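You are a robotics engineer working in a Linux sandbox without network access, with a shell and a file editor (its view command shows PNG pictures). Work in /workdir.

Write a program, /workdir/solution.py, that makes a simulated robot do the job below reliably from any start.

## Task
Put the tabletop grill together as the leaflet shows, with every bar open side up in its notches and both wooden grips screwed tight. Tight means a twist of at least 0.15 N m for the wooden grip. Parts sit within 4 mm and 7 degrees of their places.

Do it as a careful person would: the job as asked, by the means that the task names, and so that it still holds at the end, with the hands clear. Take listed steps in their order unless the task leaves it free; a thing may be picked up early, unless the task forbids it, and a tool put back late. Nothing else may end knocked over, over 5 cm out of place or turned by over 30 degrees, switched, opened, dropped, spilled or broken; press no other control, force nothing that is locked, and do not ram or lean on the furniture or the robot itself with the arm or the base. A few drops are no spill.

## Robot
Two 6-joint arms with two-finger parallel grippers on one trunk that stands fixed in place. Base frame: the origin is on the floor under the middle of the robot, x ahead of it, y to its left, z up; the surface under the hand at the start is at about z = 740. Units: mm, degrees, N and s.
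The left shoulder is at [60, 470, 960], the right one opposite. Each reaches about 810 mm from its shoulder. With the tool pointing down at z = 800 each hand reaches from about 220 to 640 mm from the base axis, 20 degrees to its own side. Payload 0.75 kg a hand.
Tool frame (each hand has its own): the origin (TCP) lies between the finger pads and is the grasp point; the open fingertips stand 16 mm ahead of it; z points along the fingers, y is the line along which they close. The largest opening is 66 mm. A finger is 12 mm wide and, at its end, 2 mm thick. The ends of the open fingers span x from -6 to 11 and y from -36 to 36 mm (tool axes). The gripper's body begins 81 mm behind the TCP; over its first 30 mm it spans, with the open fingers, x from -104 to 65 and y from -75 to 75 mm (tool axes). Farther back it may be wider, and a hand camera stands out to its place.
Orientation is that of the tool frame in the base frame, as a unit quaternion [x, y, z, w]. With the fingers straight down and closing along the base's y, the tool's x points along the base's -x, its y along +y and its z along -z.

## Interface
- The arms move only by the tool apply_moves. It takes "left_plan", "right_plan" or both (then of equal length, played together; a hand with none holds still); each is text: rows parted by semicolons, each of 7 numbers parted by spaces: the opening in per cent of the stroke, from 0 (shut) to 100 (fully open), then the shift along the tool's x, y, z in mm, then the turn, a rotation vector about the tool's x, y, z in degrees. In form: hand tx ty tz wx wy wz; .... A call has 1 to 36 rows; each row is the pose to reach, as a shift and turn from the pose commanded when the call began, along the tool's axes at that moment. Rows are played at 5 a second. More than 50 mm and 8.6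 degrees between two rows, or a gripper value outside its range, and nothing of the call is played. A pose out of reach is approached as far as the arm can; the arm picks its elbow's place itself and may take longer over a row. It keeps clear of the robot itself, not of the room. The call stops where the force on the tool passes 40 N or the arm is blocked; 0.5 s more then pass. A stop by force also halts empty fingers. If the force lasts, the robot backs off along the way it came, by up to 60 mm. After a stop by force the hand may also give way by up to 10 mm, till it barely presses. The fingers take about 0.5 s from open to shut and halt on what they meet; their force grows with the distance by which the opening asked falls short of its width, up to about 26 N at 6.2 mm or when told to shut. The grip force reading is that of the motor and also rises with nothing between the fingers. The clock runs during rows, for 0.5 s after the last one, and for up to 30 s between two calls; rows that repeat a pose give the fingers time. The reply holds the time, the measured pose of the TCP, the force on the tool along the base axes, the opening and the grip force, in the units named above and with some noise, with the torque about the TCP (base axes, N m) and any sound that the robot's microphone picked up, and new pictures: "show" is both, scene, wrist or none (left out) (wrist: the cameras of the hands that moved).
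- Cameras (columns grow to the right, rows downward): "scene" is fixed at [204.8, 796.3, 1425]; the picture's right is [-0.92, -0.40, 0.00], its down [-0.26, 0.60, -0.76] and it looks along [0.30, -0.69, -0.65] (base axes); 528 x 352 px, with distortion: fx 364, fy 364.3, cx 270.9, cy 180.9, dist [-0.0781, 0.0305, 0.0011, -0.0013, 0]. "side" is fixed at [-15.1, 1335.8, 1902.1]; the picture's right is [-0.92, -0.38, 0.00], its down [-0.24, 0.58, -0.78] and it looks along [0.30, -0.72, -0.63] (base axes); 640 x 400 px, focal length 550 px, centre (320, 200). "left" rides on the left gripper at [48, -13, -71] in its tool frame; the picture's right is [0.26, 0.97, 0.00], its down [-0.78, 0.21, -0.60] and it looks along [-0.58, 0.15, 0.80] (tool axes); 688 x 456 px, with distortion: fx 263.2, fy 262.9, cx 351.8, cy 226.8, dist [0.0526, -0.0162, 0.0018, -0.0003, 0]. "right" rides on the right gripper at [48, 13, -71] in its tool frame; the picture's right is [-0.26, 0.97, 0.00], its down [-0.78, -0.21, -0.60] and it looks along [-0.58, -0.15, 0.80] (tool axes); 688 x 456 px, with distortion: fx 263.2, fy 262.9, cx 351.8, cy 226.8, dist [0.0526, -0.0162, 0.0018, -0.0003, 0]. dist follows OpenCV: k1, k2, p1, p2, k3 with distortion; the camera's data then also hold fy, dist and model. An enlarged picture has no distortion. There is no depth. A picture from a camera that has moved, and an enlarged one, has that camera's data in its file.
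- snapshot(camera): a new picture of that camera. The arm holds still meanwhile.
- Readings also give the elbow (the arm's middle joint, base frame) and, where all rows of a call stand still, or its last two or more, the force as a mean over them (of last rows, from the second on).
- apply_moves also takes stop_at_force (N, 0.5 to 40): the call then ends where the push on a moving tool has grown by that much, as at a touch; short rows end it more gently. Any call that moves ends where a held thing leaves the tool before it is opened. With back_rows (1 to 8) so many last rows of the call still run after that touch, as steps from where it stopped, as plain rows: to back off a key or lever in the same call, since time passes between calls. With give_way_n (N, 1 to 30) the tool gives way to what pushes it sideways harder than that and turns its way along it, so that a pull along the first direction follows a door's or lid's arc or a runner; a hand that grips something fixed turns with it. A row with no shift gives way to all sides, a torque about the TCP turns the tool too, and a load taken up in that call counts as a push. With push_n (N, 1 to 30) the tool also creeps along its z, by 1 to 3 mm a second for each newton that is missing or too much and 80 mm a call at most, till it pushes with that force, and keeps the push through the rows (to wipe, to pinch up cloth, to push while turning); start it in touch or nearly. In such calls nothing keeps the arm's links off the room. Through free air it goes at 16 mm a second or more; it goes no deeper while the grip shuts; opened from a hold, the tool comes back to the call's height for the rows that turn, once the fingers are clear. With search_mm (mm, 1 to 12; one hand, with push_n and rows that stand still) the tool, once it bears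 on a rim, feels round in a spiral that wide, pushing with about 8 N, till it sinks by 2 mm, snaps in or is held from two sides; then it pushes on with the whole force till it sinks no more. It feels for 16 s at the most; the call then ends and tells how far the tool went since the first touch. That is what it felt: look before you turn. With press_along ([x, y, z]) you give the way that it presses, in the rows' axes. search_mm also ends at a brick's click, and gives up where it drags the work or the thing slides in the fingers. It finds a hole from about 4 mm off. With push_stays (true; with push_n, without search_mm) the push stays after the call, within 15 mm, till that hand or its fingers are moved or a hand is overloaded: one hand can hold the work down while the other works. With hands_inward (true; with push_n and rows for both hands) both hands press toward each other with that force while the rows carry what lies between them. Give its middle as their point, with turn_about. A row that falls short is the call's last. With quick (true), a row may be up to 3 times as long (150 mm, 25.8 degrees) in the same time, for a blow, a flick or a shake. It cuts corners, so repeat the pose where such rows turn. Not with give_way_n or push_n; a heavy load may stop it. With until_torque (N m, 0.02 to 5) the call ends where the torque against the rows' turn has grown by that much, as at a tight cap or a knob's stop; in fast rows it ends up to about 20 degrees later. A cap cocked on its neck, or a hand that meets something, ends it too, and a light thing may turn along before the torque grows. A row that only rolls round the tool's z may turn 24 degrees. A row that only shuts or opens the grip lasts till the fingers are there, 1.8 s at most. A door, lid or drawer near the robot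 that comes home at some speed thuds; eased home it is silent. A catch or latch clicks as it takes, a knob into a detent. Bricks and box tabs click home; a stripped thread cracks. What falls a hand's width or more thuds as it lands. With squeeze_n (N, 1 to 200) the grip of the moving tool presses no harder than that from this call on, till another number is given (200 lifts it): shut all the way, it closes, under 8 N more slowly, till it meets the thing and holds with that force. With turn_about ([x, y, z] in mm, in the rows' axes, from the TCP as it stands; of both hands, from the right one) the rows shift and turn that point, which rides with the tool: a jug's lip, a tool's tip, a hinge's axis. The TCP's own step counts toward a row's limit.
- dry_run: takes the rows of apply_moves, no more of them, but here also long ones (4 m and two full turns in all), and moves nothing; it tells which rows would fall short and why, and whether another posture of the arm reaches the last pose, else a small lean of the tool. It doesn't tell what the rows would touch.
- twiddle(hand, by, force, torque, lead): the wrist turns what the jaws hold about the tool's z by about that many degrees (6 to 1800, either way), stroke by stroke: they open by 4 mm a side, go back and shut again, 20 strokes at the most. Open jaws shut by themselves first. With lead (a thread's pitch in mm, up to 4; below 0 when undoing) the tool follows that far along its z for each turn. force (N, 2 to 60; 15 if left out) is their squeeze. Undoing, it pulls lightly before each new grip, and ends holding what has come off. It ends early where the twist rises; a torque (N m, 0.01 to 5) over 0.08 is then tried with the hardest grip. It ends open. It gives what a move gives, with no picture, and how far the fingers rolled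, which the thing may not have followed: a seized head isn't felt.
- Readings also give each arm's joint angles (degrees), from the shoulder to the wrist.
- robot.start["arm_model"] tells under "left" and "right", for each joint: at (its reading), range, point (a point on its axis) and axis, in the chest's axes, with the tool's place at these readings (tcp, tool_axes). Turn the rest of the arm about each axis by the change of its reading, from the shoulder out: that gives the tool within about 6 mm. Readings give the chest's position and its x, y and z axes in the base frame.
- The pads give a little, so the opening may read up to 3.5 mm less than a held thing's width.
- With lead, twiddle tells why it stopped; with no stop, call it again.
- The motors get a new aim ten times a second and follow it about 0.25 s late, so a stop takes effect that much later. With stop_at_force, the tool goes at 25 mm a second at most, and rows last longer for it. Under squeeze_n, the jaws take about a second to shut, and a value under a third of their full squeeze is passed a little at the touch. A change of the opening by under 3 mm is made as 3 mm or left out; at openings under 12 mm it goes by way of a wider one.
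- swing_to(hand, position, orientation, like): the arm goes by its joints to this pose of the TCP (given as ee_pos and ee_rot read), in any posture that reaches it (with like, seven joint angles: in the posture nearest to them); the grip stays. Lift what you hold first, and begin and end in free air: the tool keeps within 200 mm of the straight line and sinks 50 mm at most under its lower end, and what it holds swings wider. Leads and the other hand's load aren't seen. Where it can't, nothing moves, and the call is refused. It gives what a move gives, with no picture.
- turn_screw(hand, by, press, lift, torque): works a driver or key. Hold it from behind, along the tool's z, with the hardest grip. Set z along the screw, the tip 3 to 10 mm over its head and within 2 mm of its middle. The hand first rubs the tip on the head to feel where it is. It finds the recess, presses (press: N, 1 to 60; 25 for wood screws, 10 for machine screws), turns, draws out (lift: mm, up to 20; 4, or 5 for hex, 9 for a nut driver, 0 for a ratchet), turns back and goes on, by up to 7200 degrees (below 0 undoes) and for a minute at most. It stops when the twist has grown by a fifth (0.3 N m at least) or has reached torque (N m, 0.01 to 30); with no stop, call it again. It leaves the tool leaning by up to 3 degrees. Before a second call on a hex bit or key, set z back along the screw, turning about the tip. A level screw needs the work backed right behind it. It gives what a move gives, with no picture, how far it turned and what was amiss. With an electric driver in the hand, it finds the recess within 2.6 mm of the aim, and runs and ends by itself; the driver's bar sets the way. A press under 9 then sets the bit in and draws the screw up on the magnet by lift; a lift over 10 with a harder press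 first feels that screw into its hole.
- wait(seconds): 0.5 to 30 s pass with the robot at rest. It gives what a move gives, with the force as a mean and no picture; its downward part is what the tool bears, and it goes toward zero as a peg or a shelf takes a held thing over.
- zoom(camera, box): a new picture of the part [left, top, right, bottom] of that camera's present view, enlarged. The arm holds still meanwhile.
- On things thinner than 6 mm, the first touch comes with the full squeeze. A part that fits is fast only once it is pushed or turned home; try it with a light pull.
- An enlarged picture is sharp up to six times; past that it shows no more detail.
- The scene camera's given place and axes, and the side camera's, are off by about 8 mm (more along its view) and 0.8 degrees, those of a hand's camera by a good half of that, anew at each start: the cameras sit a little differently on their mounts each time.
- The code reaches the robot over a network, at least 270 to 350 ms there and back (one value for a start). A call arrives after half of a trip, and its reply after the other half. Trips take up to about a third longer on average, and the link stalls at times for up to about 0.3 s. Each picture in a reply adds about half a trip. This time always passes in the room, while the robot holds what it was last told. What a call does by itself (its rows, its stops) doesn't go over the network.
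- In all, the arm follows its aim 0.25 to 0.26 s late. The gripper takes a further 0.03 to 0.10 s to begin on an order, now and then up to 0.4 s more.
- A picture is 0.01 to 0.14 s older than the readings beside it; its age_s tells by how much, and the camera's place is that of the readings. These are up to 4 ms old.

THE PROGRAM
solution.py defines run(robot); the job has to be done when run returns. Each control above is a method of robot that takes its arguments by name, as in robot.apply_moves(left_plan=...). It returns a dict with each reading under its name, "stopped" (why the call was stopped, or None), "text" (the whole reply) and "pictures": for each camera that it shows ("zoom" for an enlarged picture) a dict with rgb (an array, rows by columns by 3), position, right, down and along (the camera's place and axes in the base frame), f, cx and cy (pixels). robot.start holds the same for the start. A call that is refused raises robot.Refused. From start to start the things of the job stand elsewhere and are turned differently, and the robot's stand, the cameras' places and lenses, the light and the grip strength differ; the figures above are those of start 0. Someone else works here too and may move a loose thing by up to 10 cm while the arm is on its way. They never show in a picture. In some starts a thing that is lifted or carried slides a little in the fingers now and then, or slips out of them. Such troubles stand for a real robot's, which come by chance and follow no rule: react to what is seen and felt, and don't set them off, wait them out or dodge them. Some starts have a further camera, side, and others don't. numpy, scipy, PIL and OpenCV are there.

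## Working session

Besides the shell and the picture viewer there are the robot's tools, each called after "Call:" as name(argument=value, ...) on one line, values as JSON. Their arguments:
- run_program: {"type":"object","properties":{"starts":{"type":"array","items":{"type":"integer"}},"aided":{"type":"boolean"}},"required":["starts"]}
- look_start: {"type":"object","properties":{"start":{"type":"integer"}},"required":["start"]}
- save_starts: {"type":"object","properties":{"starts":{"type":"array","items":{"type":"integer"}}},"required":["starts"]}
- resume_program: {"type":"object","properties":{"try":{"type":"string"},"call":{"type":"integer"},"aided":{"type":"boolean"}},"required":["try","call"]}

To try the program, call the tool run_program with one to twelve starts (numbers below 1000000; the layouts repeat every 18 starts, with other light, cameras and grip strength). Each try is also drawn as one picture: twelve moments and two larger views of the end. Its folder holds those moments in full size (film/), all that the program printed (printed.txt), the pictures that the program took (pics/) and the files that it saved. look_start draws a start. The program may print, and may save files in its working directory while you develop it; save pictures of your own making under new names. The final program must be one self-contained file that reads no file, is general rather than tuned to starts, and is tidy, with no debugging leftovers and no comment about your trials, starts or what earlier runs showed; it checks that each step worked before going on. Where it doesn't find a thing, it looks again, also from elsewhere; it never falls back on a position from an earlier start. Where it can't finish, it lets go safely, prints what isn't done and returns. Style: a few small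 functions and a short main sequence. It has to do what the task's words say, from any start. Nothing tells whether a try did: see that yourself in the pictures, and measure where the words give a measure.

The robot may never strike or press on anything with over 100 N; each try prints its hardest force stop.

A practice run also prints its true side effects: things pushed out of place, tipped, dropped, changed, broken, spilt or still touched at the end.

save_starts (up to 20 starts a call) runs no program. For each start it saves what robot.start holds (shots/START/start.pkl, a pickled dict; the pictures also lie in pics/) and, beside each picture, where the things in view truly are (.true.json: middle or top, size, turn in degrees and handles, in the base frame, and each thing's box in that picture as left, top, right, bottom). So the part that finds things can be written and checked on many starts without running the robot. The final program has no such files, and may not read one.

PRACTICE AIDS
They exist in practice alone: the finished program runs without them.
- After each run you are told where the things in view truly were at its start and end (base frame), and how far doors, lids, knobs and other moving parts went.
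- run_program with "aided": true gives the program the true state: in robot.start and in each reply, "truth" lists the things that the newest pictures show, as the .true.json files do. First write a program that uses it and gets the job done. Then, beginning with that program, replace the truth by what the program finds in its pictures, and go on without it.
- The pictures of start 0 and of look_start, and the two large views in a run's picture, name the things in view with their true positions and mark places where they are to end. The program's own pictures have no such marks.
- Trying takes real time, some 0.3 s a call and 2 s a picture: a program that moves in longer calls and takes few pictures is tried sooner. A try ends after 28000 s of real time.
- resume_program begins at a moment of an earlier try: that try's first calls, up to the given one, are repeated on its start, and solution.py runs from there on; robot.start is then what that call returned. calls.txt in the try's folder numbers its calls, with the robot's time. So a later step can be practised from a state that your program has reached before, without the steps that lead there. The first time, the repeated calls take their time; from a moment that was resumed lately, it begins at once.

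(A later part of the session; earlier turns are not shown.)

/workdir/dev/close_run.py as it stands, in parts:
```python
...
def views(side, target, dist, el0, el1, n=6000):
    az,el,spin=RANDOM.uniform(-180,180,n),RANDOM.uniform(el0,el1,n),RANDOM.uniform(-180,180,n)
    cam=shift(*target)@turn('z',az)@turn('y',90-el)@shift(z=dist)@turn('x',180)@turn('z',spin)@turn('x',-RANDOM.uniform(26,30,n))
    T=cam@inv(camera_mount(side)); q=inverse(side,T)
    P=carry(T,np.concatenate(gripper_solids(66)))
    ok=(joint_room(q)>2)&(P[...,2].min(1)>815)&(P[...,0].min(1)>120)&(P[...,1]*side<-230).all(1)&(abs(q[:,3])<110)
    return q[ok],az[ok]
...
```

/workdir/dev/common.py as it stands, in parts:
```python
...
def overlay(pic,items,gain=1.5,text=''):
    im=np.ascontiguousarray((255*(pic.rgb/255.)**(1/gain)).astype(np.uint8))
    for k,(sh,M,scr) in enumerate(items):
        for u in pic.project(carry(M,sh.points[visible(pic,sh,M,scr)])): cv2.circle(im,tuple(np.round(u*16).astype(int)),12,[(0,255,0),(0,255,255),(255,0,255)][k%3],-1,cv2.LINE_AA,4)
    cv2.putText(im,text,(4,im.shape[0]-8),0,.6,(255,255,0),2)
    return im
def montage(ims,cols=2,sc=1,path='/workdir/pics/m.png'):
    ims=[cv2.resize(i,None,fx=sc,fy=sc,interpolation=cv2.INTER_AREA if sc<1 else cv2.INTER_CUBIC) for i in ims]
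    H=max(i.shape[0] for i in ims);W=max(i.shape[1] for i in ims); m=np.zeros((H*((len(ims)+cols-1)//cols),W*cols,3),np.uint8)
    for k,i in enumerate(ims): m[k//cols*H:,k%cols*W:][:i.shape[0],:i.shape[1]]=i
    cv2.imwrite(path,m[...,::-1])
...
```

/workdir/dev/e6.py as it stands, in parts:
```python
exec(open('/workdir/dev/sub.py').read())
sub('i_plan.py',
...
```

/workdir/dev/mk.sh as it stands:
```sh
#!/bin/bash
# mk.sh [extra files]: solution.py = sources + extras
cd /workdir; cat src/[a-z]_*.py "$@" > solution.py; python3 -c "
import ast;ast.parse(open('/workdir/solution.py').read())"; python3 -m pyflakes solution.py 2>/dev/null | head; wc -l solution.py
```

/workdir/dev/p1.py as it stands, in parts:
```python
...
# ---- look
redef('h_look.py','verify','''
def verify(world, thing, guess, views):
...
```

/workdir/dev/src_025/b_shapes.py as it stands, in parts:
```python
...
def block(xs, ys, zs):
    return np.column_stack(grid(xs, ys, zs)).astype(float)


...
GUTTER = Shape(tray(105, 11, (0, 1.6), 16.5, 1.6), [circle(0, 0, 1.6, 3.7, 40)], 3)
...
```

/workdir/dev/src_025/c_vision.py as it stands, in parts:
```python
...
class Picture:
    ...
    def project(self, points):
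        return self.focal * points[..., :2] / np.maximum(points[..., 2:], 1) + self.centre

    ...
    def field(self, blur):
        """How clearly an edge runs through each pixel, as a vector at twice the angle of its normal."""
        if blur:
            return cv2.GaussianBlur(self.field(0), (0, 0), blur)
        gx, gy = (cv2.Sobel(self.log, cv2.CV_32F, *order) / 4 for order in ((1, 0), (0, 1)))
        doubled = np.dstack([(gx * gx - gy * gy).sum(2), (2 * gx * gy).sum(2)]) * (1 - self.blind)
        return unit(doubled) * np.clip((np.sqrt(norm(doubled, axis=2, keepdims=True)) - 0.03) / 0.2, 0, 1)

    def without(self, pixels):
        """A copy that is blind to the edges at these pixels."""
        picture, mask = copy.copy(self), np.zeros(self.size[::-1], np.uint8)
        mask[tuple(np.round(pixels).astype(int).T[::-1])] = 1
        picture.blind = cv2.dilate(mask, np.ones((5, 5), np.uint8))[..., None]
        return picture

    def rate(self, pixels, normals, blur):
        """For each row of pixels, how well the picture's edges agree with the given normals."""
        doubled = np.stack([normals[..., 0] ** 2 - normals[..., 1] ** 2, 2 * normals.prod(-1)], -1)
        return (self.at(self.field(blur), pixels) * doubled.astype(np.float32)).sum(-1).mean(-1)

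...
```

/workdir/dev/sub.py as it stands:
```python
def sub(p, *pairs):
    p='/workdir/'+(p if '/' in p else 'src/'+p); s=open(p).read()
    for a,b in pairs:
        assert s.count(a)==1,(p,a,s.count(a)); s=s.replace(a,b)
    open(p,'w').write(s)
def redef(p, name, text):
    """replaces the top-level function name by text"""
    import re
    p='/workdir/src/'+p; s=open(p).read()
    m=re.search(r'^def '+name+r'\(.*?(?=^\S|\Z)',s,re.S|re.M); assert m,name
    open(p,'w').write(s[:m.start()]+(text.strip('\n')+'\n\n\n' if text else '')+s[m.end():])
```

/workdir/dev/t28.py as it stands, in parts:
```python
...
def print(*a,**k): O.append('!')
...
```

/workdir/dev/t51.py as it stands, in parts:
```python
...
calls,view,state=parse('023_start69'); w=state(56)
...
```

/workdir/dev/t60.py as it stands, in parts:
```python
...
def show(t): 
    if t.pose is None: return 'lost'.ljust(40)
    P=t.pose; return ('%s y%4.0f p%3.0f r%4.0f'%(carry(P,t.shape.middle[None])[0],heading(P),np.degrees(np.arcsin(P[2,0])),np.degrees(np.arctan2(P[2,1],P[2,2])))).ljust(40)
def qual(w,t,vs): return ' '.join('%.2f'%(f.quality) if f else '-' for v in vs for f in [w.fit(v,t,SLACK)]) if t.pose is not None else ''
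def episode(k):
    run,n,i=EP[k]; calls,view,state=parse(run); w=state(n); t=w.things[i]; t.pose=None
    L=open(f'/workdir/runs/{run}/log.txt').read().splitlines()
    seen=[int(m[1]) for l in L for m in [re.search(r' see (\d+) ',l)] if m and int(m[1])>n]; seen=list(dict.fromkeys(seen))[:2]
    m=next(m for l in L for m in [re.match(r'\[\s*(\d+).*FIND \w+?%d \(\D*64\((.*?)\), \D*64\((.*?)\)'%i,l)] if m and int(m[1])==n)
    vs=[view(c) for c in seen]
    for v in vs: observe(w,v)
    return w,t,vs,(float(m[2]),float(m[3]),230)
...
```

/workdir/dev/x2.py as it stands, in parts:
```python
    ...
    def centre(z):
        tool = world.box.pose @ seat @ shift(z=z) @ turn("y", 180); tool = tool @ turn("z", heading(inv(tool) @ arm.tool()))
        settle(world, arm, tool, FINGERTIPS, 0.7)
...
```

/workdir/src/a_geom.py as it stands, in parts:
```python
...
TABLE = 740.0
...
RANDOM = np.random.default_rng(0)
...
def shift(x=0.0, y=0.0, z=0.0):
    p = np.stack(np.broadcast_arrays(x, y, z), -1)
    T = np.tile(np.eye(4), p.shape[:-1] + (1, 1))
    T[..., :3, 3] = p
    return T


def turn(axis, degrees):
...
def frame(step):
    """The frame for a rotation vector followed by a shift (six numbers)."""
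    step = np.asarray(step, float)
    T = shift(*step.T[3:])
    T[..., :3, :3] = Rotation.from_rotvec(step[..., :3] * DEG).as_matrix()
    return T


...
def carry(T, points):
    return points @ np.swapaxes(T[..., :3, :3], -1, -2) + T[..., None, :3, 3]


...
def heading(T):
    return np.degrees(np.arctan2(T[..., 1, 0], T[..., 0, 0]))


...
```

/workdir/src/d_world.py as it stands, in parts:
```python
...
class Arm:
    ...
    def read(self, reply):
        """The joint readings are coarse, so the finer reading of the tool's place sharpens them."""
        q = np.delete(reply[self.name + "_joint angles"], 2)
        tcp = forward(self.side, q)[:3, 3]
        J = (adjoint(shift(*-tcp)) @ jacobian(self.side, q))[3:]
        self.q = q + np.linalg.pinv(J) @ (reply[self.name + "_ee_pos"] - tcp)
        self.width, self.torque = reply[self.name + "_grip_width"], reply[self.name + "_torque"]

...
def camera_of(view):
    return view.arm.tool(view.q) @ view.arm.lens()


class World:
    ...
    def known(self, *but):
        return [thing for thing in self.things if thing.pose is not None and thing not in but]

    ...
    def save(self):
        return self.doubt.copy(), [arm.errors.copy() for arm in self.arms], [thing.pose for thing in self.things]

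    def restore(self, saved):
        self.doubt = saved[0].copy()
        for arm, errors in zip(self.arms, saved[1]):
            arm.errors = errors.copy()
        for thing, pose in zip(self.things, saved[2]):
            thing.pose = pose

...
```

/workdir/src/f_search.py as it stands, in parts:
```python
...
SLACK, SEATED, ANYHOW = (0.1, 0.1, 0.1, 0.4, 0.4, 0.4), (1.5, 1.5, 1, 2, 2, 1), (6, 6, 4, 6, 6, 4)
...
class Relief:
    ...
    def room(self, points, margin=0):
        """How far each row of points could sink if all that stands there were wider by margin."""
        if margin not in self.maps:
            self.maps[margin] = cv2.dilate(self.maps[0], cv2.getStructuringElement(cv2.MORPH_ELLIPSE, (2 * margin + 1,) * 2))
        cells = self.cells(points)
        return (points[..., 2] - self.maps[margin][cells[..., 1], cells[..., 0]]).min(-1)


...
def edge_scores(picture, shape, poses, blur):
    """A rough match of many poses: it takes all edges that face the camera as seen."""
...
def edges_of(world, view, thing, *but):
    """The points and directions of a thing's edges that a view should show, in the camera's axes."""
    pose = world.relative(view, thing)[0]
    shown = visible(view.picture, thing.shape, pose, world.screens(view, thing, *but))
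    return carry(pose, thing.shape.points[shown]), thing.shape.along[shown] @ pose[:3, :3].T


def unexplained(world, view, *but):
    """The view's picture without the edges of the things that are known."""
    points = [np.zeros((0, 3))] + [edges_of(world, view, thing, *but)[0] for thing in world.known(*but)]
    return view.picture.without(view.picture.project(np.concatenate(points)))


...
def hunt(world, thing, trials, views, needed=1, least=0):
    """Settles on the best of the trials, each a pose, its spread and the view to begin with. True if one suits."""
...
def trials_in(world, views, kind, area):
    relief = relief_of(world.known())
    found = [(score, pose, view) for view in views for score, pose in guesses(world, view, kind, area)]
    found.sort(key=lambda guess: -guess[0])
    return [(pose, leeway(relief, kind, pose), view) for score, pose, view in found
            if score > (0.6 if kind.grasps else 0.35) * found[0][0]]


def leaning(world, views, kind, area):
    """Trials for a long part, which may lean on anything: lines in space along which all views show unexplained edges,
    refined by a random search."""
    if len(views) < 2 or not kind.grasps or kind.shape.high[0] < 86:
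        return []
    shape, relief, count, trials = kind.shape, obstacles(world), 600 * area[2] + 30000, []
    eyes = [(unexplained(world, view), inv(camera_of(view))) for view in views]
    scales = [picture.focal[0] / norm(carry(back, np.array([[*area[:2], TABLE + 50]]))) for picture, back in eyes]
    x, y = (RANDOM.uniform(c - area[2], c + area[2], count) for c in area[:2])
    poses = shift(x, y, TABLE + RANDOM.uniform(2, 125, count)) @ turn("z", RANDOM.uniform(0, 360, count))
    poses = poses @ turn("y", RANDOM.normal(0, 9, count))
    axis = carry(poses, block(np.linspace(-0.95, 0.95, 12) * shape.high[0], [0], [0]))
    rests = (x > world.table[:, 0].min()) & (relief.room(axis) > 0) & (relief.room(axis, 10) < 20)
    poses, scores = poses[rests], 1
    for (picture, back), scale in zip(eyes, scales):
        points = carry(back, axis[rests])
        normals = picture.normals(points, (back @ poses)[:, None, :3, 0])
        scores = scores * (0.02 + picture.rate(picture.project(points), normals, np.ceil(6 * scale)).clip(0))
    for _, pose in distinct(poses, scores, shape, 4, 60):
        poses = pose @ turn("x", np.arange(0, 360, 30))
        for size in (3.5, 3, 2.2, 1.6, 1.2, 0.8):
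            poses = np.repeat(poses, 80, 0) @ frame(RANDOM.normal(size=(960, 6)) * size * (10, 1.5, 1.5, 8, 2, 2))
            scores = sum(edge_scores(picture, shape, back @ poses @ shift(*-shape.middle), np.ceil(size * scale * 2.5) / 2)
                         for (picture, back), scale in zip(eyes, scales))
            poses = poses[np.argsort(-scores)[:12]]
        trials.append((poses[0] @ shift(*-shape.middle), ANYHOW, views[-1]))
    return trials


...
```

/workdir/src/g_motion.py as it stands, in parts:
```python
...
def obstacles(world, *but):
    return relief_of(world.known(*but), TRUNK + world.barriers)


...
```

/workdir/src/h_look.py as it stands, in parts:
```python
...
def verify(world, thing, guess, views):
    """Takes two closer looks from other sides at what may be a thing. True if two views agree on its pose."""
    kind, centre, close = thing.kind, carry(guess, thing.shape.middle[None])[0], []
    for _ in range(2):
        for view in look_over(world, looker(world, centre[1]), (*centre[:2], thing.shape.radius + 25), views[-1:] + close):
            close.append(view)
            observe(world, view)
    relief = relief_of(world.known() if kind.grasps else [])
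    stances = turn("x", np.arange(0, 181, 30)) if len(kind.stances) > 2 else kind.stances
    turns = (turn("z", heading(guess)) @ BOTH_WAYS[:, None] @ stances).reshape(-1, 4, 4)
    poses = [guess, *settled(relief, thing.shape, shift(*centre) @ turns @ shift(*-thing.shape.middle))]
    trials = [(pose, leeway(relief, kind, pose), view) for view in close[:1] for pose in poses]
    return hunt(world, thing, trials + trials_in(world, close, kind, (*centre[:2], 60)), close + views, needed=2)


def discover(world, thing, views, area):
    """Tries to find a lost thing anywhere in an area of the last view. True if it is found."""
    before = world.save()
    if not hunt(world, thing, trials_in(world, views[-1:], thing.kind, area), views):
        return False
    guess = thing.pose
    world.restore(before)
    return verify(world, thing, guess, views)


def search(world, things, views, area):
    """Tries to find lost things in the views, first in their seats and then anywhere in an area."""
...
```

View /workdir/pics/m.png

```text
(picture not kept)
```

```bash
cd /workdir/dev && grep -c "def leaning" ../src/f_search.py && cat > t62.py <<'E'
exec(open('t60.py').read().split("if __name__")[0]); ims=[]
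_d=distinct
def distinct(poses,scores,shape,count,apart):
    r=_d(poses,scores,shape,10,apart)
    print(len(poses))
    for s,P in r: print('  %.3f'%s,P[:3,3],'y%.0f p%.0f'%(heading(P),np.degrees(np.arcsin(P[2,0]))))
    return r[:count]
for k in map(int,sys.argv[1:]):
    w,t,vs,area=episode(k); print('episode',k); tr=leaning(w,vs,t.kind,area)
    for v in vs: ims.append(overlay(v.picture,[(t.shape,inv(camera_of(v))@P,[]) for P,_,_ in tr],text=f'{k} {v.picture.n}'))
montage(ims,4,.5)
E
python3 t62.py 1 3 16
```

```text
1
episode 1
36462
  0.062 [295.  65. 747.] y87 p2
  0.058 [294.  36. 778.] y-94 p-17
  0.045 [300.  40. 781.] y78 p15
  0.045 [303. 102. 776.] y-96 p-13
  0.040 [292. -14. 778.] y-101 p2
  0.039 [303.  56. 779.] y-115 p7
  0.039 [467.  87. 846.] y68 p-20
  0.038 [373.  41. 842.] y83 p-3
  0.037 [297. -20. 754.] y76 p5
  0.034 [490. 127. 837.] y-118 p9
episode 3
35867
  0.061 [308.  86. 758.] y79 p10
  0.053 [303.  55. 762.] y-99 p-4
  0.045 [517.  87. 851.] y82 p7
  0.042 [294.   7. 752.] y78 p1
  0.040 [391.  46. 845.] y68 p3
  0.039 [403.  64. 847.] y-119 p0
  0.038 [511. 102. 858.] y-105 p11
  0.037 [412. 133. 859.] y80 p-11
  0.036 [311. 147. 776.] y88 p11
  0.036 [518.  65. 792.] y76 p6
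episode 16
27296
  0.070 [536.  39. 785.] y93 p2
  0.059 [540. 123. 775.] y-83 p-7
  0.053 [540. 121. 773.] y96 p1
  0.050 [548.  43. 769.] y-90 p8
  0.047 [361. 117. 845.] y99 p-2
  0.045 [523.  75. 823.] y-91 p-7
  0.044 [442.  72. 855.] y-87 p-6
  0.041 [442. 138. 859.] y-89 p6
  0.040 [443. 124. 827.] y91 p4
  0.040 [517. 105. 835.] y91 p4
```

```bash
cd /workdir/dev && python3 - <<'E'
exec(open('/workdir/dev/sub.py').read())
redef('f_search.py','leaning','''
def leaning(world, views, kind, area):
    """Trials for a long part, which may lean on anything: lines in space along which all views show unexplained edges,
    refined by a random search."""
    if len(views) < 2 or not kind.grasps or kind.shape.high[0] < 86:
        return []
    shape, relief, count = kind.shape, obstacles(world), 600 * area[2] + 30000
    eyes = [(unexplained(world, view), inv(camera_of(view))) for view in views]
    scales = [picture.focal[0] / norm(carry(back, np.array([[*area[:2], TABLE + 50]]))) for picture, back in eyes]
    x, y = (RANDOM.uniform(c - area[2], c + area[2], count) for c in area[:2])
    poses = shift(x, y, TABLE + RANDOM.uniform(2, 125, count)) @ turn("z", RANDOM.uniform(0, 360, count))
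    poses = poses @ turn("y", RANDOM.normal(0, 9, count))
    axis = carry(poses, block(np.linspace(-0.95, 0.95, 12) * shape.high[0], [0], [0]))
    rests = (x > world.table[:, 0].min() + 10) & (relief.room(axis) > 0) & (relief.room(axis, 10) < 20)
    poses, scores = poses[rests], 1
    for (picture, back), scale in zip(eyes, scales):
        points = carry(back, axis[rests])
        normals = picture.normals(points, (back @ poses)[:, None, :3, 0])
        scores = scores * (0.02 + picture.rate(picture.project(points), normals, np.ceil(6 * scale)).clip(0))
    found = distinct(poses, scores, shape, 100, 25)
    for size in (3, 2.5, 2, 1.6, 1.3, 1, 0.8, 0.6):
        poses = np.repeat([pose for _, pose in found], 3000 // len(found), 0)
        poses = poses @ frame(RANDOM.normal(size=(len(poses), 6)) * size * (3 * size ** 2 + 3, 1.2, 1.2, 8, 1.6, 1.6))
        rates = [edge_scores(picture, shape, back @ poses @ shift(*-shape.middle), np.ceil(size * scale * 2.5) / 2)
                 for (picture, back), scale in zip(eyes, scales)]
        found = distinct(poses, np.prod(np.clip(rates, 0.02, 1), 0), shape, 5 * size ** 2 + 2, 15)
    return [(pose @ shift(*-shape.middle), ANYHOW, views[-1]) for _, pose in found]
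''')
E
timeout 570 python3 t60.py | cut -c1-12,61-
```

```text
0 72 gutter    | [396.  75. 847.] y  78 p 26 r -76        0.92 0.23 2 4
1 72 gutter    | [271.  72. 761.] y  89 p -1 r-100        0.31 0.76 1 3
2 72 gutter    | [379.  61. 825.] y-103 p 14 r -89        0.97 0.99 2 4
3 72 gutter    | lost                                      2 3
4 72 bearer 7  | [390.  69. 812.] y-101 p 10 r-176        0.57 0.78 2 4
5 72 bearer 5  | [389.  65. 832.] y  78 p -0 r  -3        0.55 0.73 2 4
6 72 bar    1  | [426.  -2. 851.] y 164 p  5 r   1        0.97 0.71 2 4
7 73 gutter 7  | [ 374. -385.  757.] y   1 p -0 r   0     0.78 0.87 2 4
8 73 bar    2  | [455. 129. 746.] y 178 p -0 r  61        0.94 0.82 2 4
9 73 bar    4  | [376. 302. 764.] y 171 p -0 r  -0        0.87 0.94 1 4
10 75 gutter91  | [ 544. -167.  769.] y  -0 p -5 r  98     0.72 0.91 2 3
11 75 bar   91  | [451.  -2. 848.] y-179 p  0 r-179        0.70 0.91 2 4
12 77 bearer95  | [ 403. -109.  767.] y  -1 p -0 r  -0     0.97 0.95 1 3
13 77 bar       | [453. 390. 743.] y 174 p -0 r -11        0.98 - 1 3
14 81 bar   87  | [465. 228. 764.] y   3 p -0 r   4        0.96 0.86 2 4
15 81 bar   89  | [463. 287. 764.] y   3 p  0 r   1        0.86 0.89 2 4
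16 82 bearer    | [538.  68. 780.] y -89 p  2 r-146        0.81 0.63 1 3
17 82 bar   70  | [604. 480. 761.] y 174 p  0 r   2        0.94 0.74 2 4
18 82 bar   92  | [604. 482. 761.] y  -7 p  1 r  10        0.93 0.94 2 4
19 85 bearer86  | [ 367. -303.  767.] y   3 p  0 r  -0     0.94 0.86 1 5
20 87 bar   85  | [557. 453. 746.] y  -9 p  0 r  61        0.94 0.85 2 5
21 60 gutter93  | [ 358. -393.  756.] y 178 p  0 r  -0     0.96 0.93 2 5
22 64 bar   94  | [572. 284. 749.] y 173 p  0 r  89        0.76 0.94 2 5
```

```bash
cd /workdir/dev && cat > t63.py <<'E'
exec(open('t60.py').read().split("if __name__")[0]); ims=[]
np.set_printoptions(precision=2)
for k,c,y in ((0,(392,55,825),87),(3,(379,61,825),77)):
    w,t,vs,area=episode(k); P=shift(*c)@turn('z',y)@turn('y',14)@turn('x',89)@shift(*-GUTTER.middle); saved=w.save()
    hunt(w,t,[(P,ANYHOW,vs[0])],vs); print(show(t),qual(w,t,vs)); P=t.pose; w.restore(saved)
    tr=leaning(w,vs,t.kind,area)
    for Q in [P]+[a for a,_,_ in tr]:
        out=[]
        for v in vs:
            pic=unexplained(w,v); back=inv(camera_of(v)); sc=pic.focal[0]/norm((back@Q)[:3,3]); M=Q@shift(*GUTTER.middle)
            pts=carry(back@M,block(np.linspace(-100,100,12),[0],[0]))[None]
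            out+=[pic.rate(pic.project(pts),pic.normals(pts,(back@M)[:3,0]),np.ceil(6*sc))[0]]+[edge_scores(pic,GUTTER,(back@Q)[None],np.ceil(s*sc*2.5)/2)[0] for s in (3,1.6,.6)]
        print(M[:3,3].round(),np.array(out))
    for v in vs:
        f=unexplained(w,v).field(0); ims.append(np.dstack([(norm(f,axis=2)*255).astype(np.uint8)]*3))
montage(ims,2,.7)
E
python3 t63.py
```

```text
[390.52  53.9  826.73] y  87 p-15 r  99  0.98 0.84
[391.  54. 827.] [0.13 0.3  0.4  0.52 0.16 0.11 0.15 0.19]
[390.  53. 828.] [0.13 0.28 0.38 0.5  0.16 0.11 0.17 0.24]
[394.  59. 842.] [0.16 0.27 0.38 0.53 0.14 0.12 0.15 0.18]
[387.  55. 840.] [0.22 0.16 0.23 0.3  0.19 0.19 0.24 0.29]
[394.  58. 843.] [0.16 0.26 0.37 0.51 0.14 0.12 0.14 0.16]
[376.88  61.7  825.04] y  78 p-14 r  88  0.98 0.89
[377.  62. 825.] [0.3  0.19 0.32 0.47 0.08 0.1  0.14 0.2 ]
[312.  68. 755.] [0.13 0.12 0.16 0.21 0.26 0.25 0.34 0.48]
[312.  67. 755.] [0.13 0.13 0.16 0.2  0.26 0.24 0.34 0.47]
[316.  98. 759.] [0.12 0.12 0.15 0.18 0.25 0.25 0.35 0.48]
[311.  54. 753.] [0.11 0.13 0.16 0.19 0.26 0.25 0.34 0.46]
```

View /workdir/pics/m.png

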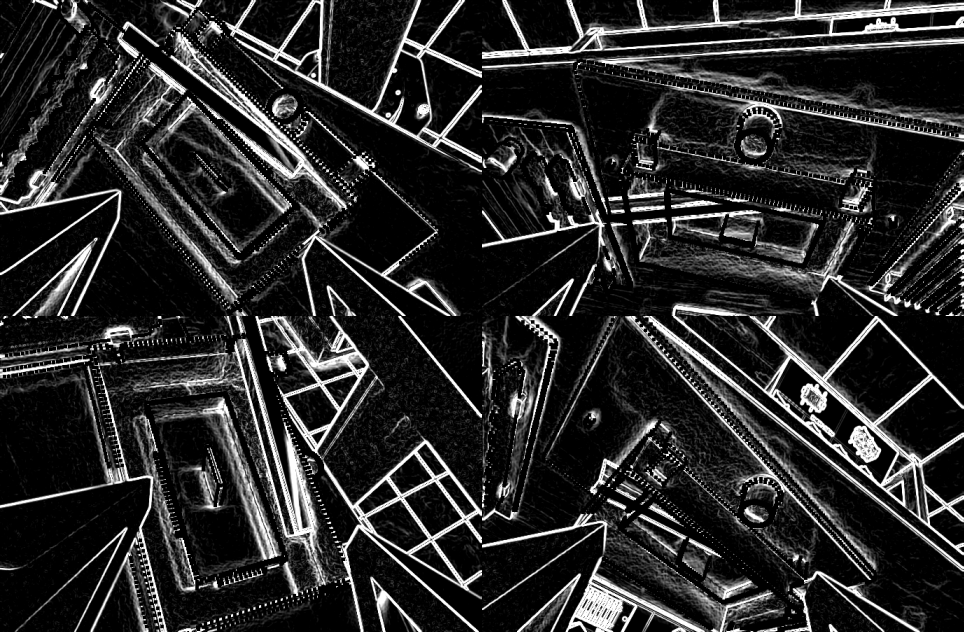

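```bash
cd /workdir/dev && python3 - <<'E'
exec(open('/workdir/dev/sub.py').read())
sub('f_search.py',("""    points = [np.zeros((0, 3))] + [edges_of(world, view, thing, *but)[0] for thing in world.known(*but)]
""","""    edges = [edges_of(world, view, thing, *but) for thing in world.known(*but)]
    points = [np.zeros((0, 3))] + [points + step * along for points, along in edges for step in (-1.5, 0, 1.5)]
"""),
("""RANDOM.uniform(0, 360, count))
    poses = poses @""","""RANDOM.uniform(0, 180, count))
    poses = poses @"""),
("shape, 100, 25)","shape, 100, 35)"),
("shape, 5 * size ** 2 + 2, 15)","shape, 5 * size ** 2 + 8, 40)"))
sub('c_vision.py',("mask[tuple(np.round(pixels).astype(int).T[::-1])] = 1","mask[tuple(np.round(pixels).astype(int).clip(0, self.size - 1).T[::-1])] = 1"))
E
timeout 570 python3 t60.py | cut -c1-140
```

```text
0 72 gutter lost                                               | [395.  55. 842.] y  87 p-14 r -88        0.90 0.53 2 5
1 72 gutter lost                                               | [449. 191. 815.] y  29 p-36 r 145        0.24 0.93 2 4
2 72 gutter lost                                               | [379.  61. 825.] y  77 p-14 r  88        0.97 0.99 2 5
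3 72 gutter lost                                               | [377.  62. 825.] y  78 p-14 r -89        1.00 0.87 2 4
4 72 bearer [381.  27. 822.] y  79 p-11 r  -4       0.53 0.66  | [381.  28. 822.] y  79 p-10 r  -4        0.50 0.66 2 6
5 72 bearer [389.  65. 831.] y  78 p -0 r  -3       0.55 0.74  | [389.  65. 831.] y  78 p -0 r  -3        0.58 0.75 2 5
6 72 bar    lost                                               | [412.   5. 854.] y 164 p  5 r -39        0.71 0.64 2 5
7 73 gutter [ 374. -385.  757.] y-179 p  0 r  -0    0.78 0.86  | [ 374. -385.  757.] y-179 p  0 r  -0     0.78 0.87 2 6
8 73 bar    [455. 129. 746.] y 178 p -0 r  61       0.94 0.82  | [455. 129. 746.] y 178 p -0 r  61        0.94 0.82 2 5
9 73 bar    [376. 302. 764.] y 171 p -0 r  -0       0.87 0.94  | [376. 302. 764.] y 171 p -0 r  -0        0.87 0.94 2 5
10 75 gutter [ 541. -167.  768.] y  -1 p -3 r  98    0.72 0.93  | [ 539. -169.  777.] y  -3 p  4 r  99     0.82 0.84 2 5
11 75 bar    [452.  -2. 848.] y   1 p -0 r 179       0.70 0.91  | [452.  -2. 848.] y   1 p -0 r 179        0.70 0.91 2 5
12 77 bearer [ 403. -109.  767.] y  -1 p -0 r  -0    0.97 0.95  | [ 403. -109.  767.] y  -1 p -0 r  -0     0.97 0.95 2 5
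13 77 bar    lost                                               | [444. 389. 759.] y 173 p -2 r -85        0.76 - 1 4
14 81 bar    [464. 287. 765.] y   3 p  1 r  -4       0.72 0.67  | [464. 288. 762.] y-177 p -0 r  -3        0.84 0.87 2 6
15 81 bar    [463. 287. 764.] y   3 p  0 r   0       0.81 0.89  | [472. 288. 763.] y   3 p -1 r   1        0.79 0.85 2 6
16 82 bearer lost                                               | [446.  40. 846.] y  93 p  0 r-180        0.82 0.51 2 4
17 82 bar    [604. 480. 763.] y 173 p  0 r   2       0.94 0.68  | [604. 480. 763.] y 173 p  0 r   2        0.94 0.69 2 6
18 82 bar    [603. 481. 763.] y 173 p -1 r  -1       0.99 0.93  | [604. 483. 758.] y 174 p  2 r -12        0.84 0.91 2 6
19 85 bearer lost                                               | [ 367. -303.  766.] y-177 p -0 r   0     0.93 0.85 1 5
20 87 bar    [557. 453. 746.] y  -9 p  0 r  61       0.94 0.85  | [558. 448. 744.] y  -9 p  0 r -34        0.74 0.93 2 5
21 60 gutter [ 358. -393.  756.] y 178 p  0 r  -0    0.96 0.93  | [ 358. -393.  756.] y 178 p  0 r  -0     0.95 0.93 2 5
22 64 bar    [572. 284. 749.] y 173 p  0 r  89       0.76 0.94  | [572. 284. 749.] y 173 p  0 r  89        0.76 0.94 2 5
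```

```bash
cd /workdir/dev && python3 - <<'E'
exec(open('/workdir/dev/sub.py').read())
sub('h_look.py',("""    return hunt(world, thing, trials + trials_in(world, close, kind, (*centre[:2], 60)), close + views, needed=2)
""","""    return (hunt(world, thing, trials + trials_in(world, close, kind, (*centre[:2], 60)), close + views, needed=2)
            or hunt(world, thing, leaning(world, close, kind, (*centre[:2], 60)), close + views, needed=3))
"""),
('''    """Tries to find a lost thing anywhere in an area of the last view. True if it is found."""
    before = world.save()
    if not hunt(world, thing, trials_in(world, views[-1:], thing.kind, area), views):
''','''    """Tries to find a lost thing anywhere in an area; where it was lost, it may lean on something. True if it is found."""
    before = world.save()
    if not (hunt(world, thing, trials_in(world, views[-1:], thing.kind, area), views)
            or area[:2] == thing.last and hunt(world, thing, leaning(world, views, thing.kind, area), views)):
'''))
E
cat t51.py | head -20; (timeout 500 python3 t28.py m 3 9 > /tmp/t28.txt 2>&1 &) ; timeout 500 python3 t51.py 2>&1 | tail -12 | cut -c1-200; sleep 120; cat /tmp/t28.txt
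```

```text
exec(open('common.py').read()); load_src('abcdefghijkl'); exec(open('rp.py').read())
np.set_printoptions(precision=2,suppress=True,linewidth=200)
calls,view,state=parse('023_start69'); w=state(56)
t=w.things[14]; t.pose=None; views=[view(52),view(55)]
for v in views: observe(w,v)
ims=[]
relief=relief_of(w.known())
for name,P in (('up',shift(556,443.5,752)@turn('z',1.4)@turn('y',3)@shift(*-BAR.middle)),('up2',shift(557,443,756.4)@turn('z',1.6)@shift(*-BAR.middle)),('down',shift(556.8,443.2,763.6)@turn('z',181.4)@turn('x',180)@shift(*-BAR.middle))):
    b=w.save(); ev=confirm(w,t,P,ANYHOW,views[::-1],2)
    print(name,ev,carry(t.pose,BAR.middle[None]),t.pose[:3,0],t.pose[:3,2],'room',relief.room(carry(t.pose,BAR.skin)))
    for v in views:
        f=w.fit(v,t,SLACK); print('   ',f.count,f.quality)
    v=views[1]; im=overlay(v.picture,[(BAR,w.relative(v,t)[0],w.screens(v,t))],1.3,name); ims.append(im[100:400,170:470])
    w.restore(b)
ims.append(overlay(v.picture,[],1.3)[100:400,170:470])
montage(ims,2,2.2)
up 304.16927823919127 [[556.57 444.67 752.45]] [ 1.    0.03 -0.03] [ 0.03 -0.01  1.  ] room -1.7397900139474132
    276 0.8476231
    384 0.9895833
up2 307.208956373455 [[556.52 444.34 752.75]] [ 1.    0.03 -0.03] [0.03 0.06 1.  ] room -4.746998113728523
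    274 0.8024032
    384 0.984375
down 212.6442049738554 [[557.12 443.99 764.36]] [-1.   -0.03  0.03] [-0.03  0.08 -1.  ] room 5.321949140553329
    314 0.9697079
    331 0.8857975
3 drags 4 short 4 | 25r* 13l* 33r* 14r* | |pan 8r |cup 4r |gutter 4r |bearer 18r 8r |bar 3l 4l 3l 2l 3l 5l 2l |grip 2l 1r [] 50
```

```bash
cd /workdir && cat /tmp/t28.txt; dev/mk.sh dev/hooks.py; cp -r src dev/src_026
```

```text
3 drags 4 short 4 | 25r* 13l* 33r* 14r* | |pan 8r |cup 4r |gutter 4r |bearer 18r 8r |bar 3l 4l 3l 2l 3l 5l 2l |grip 2l 1r [] 50
2104 solution.py
```

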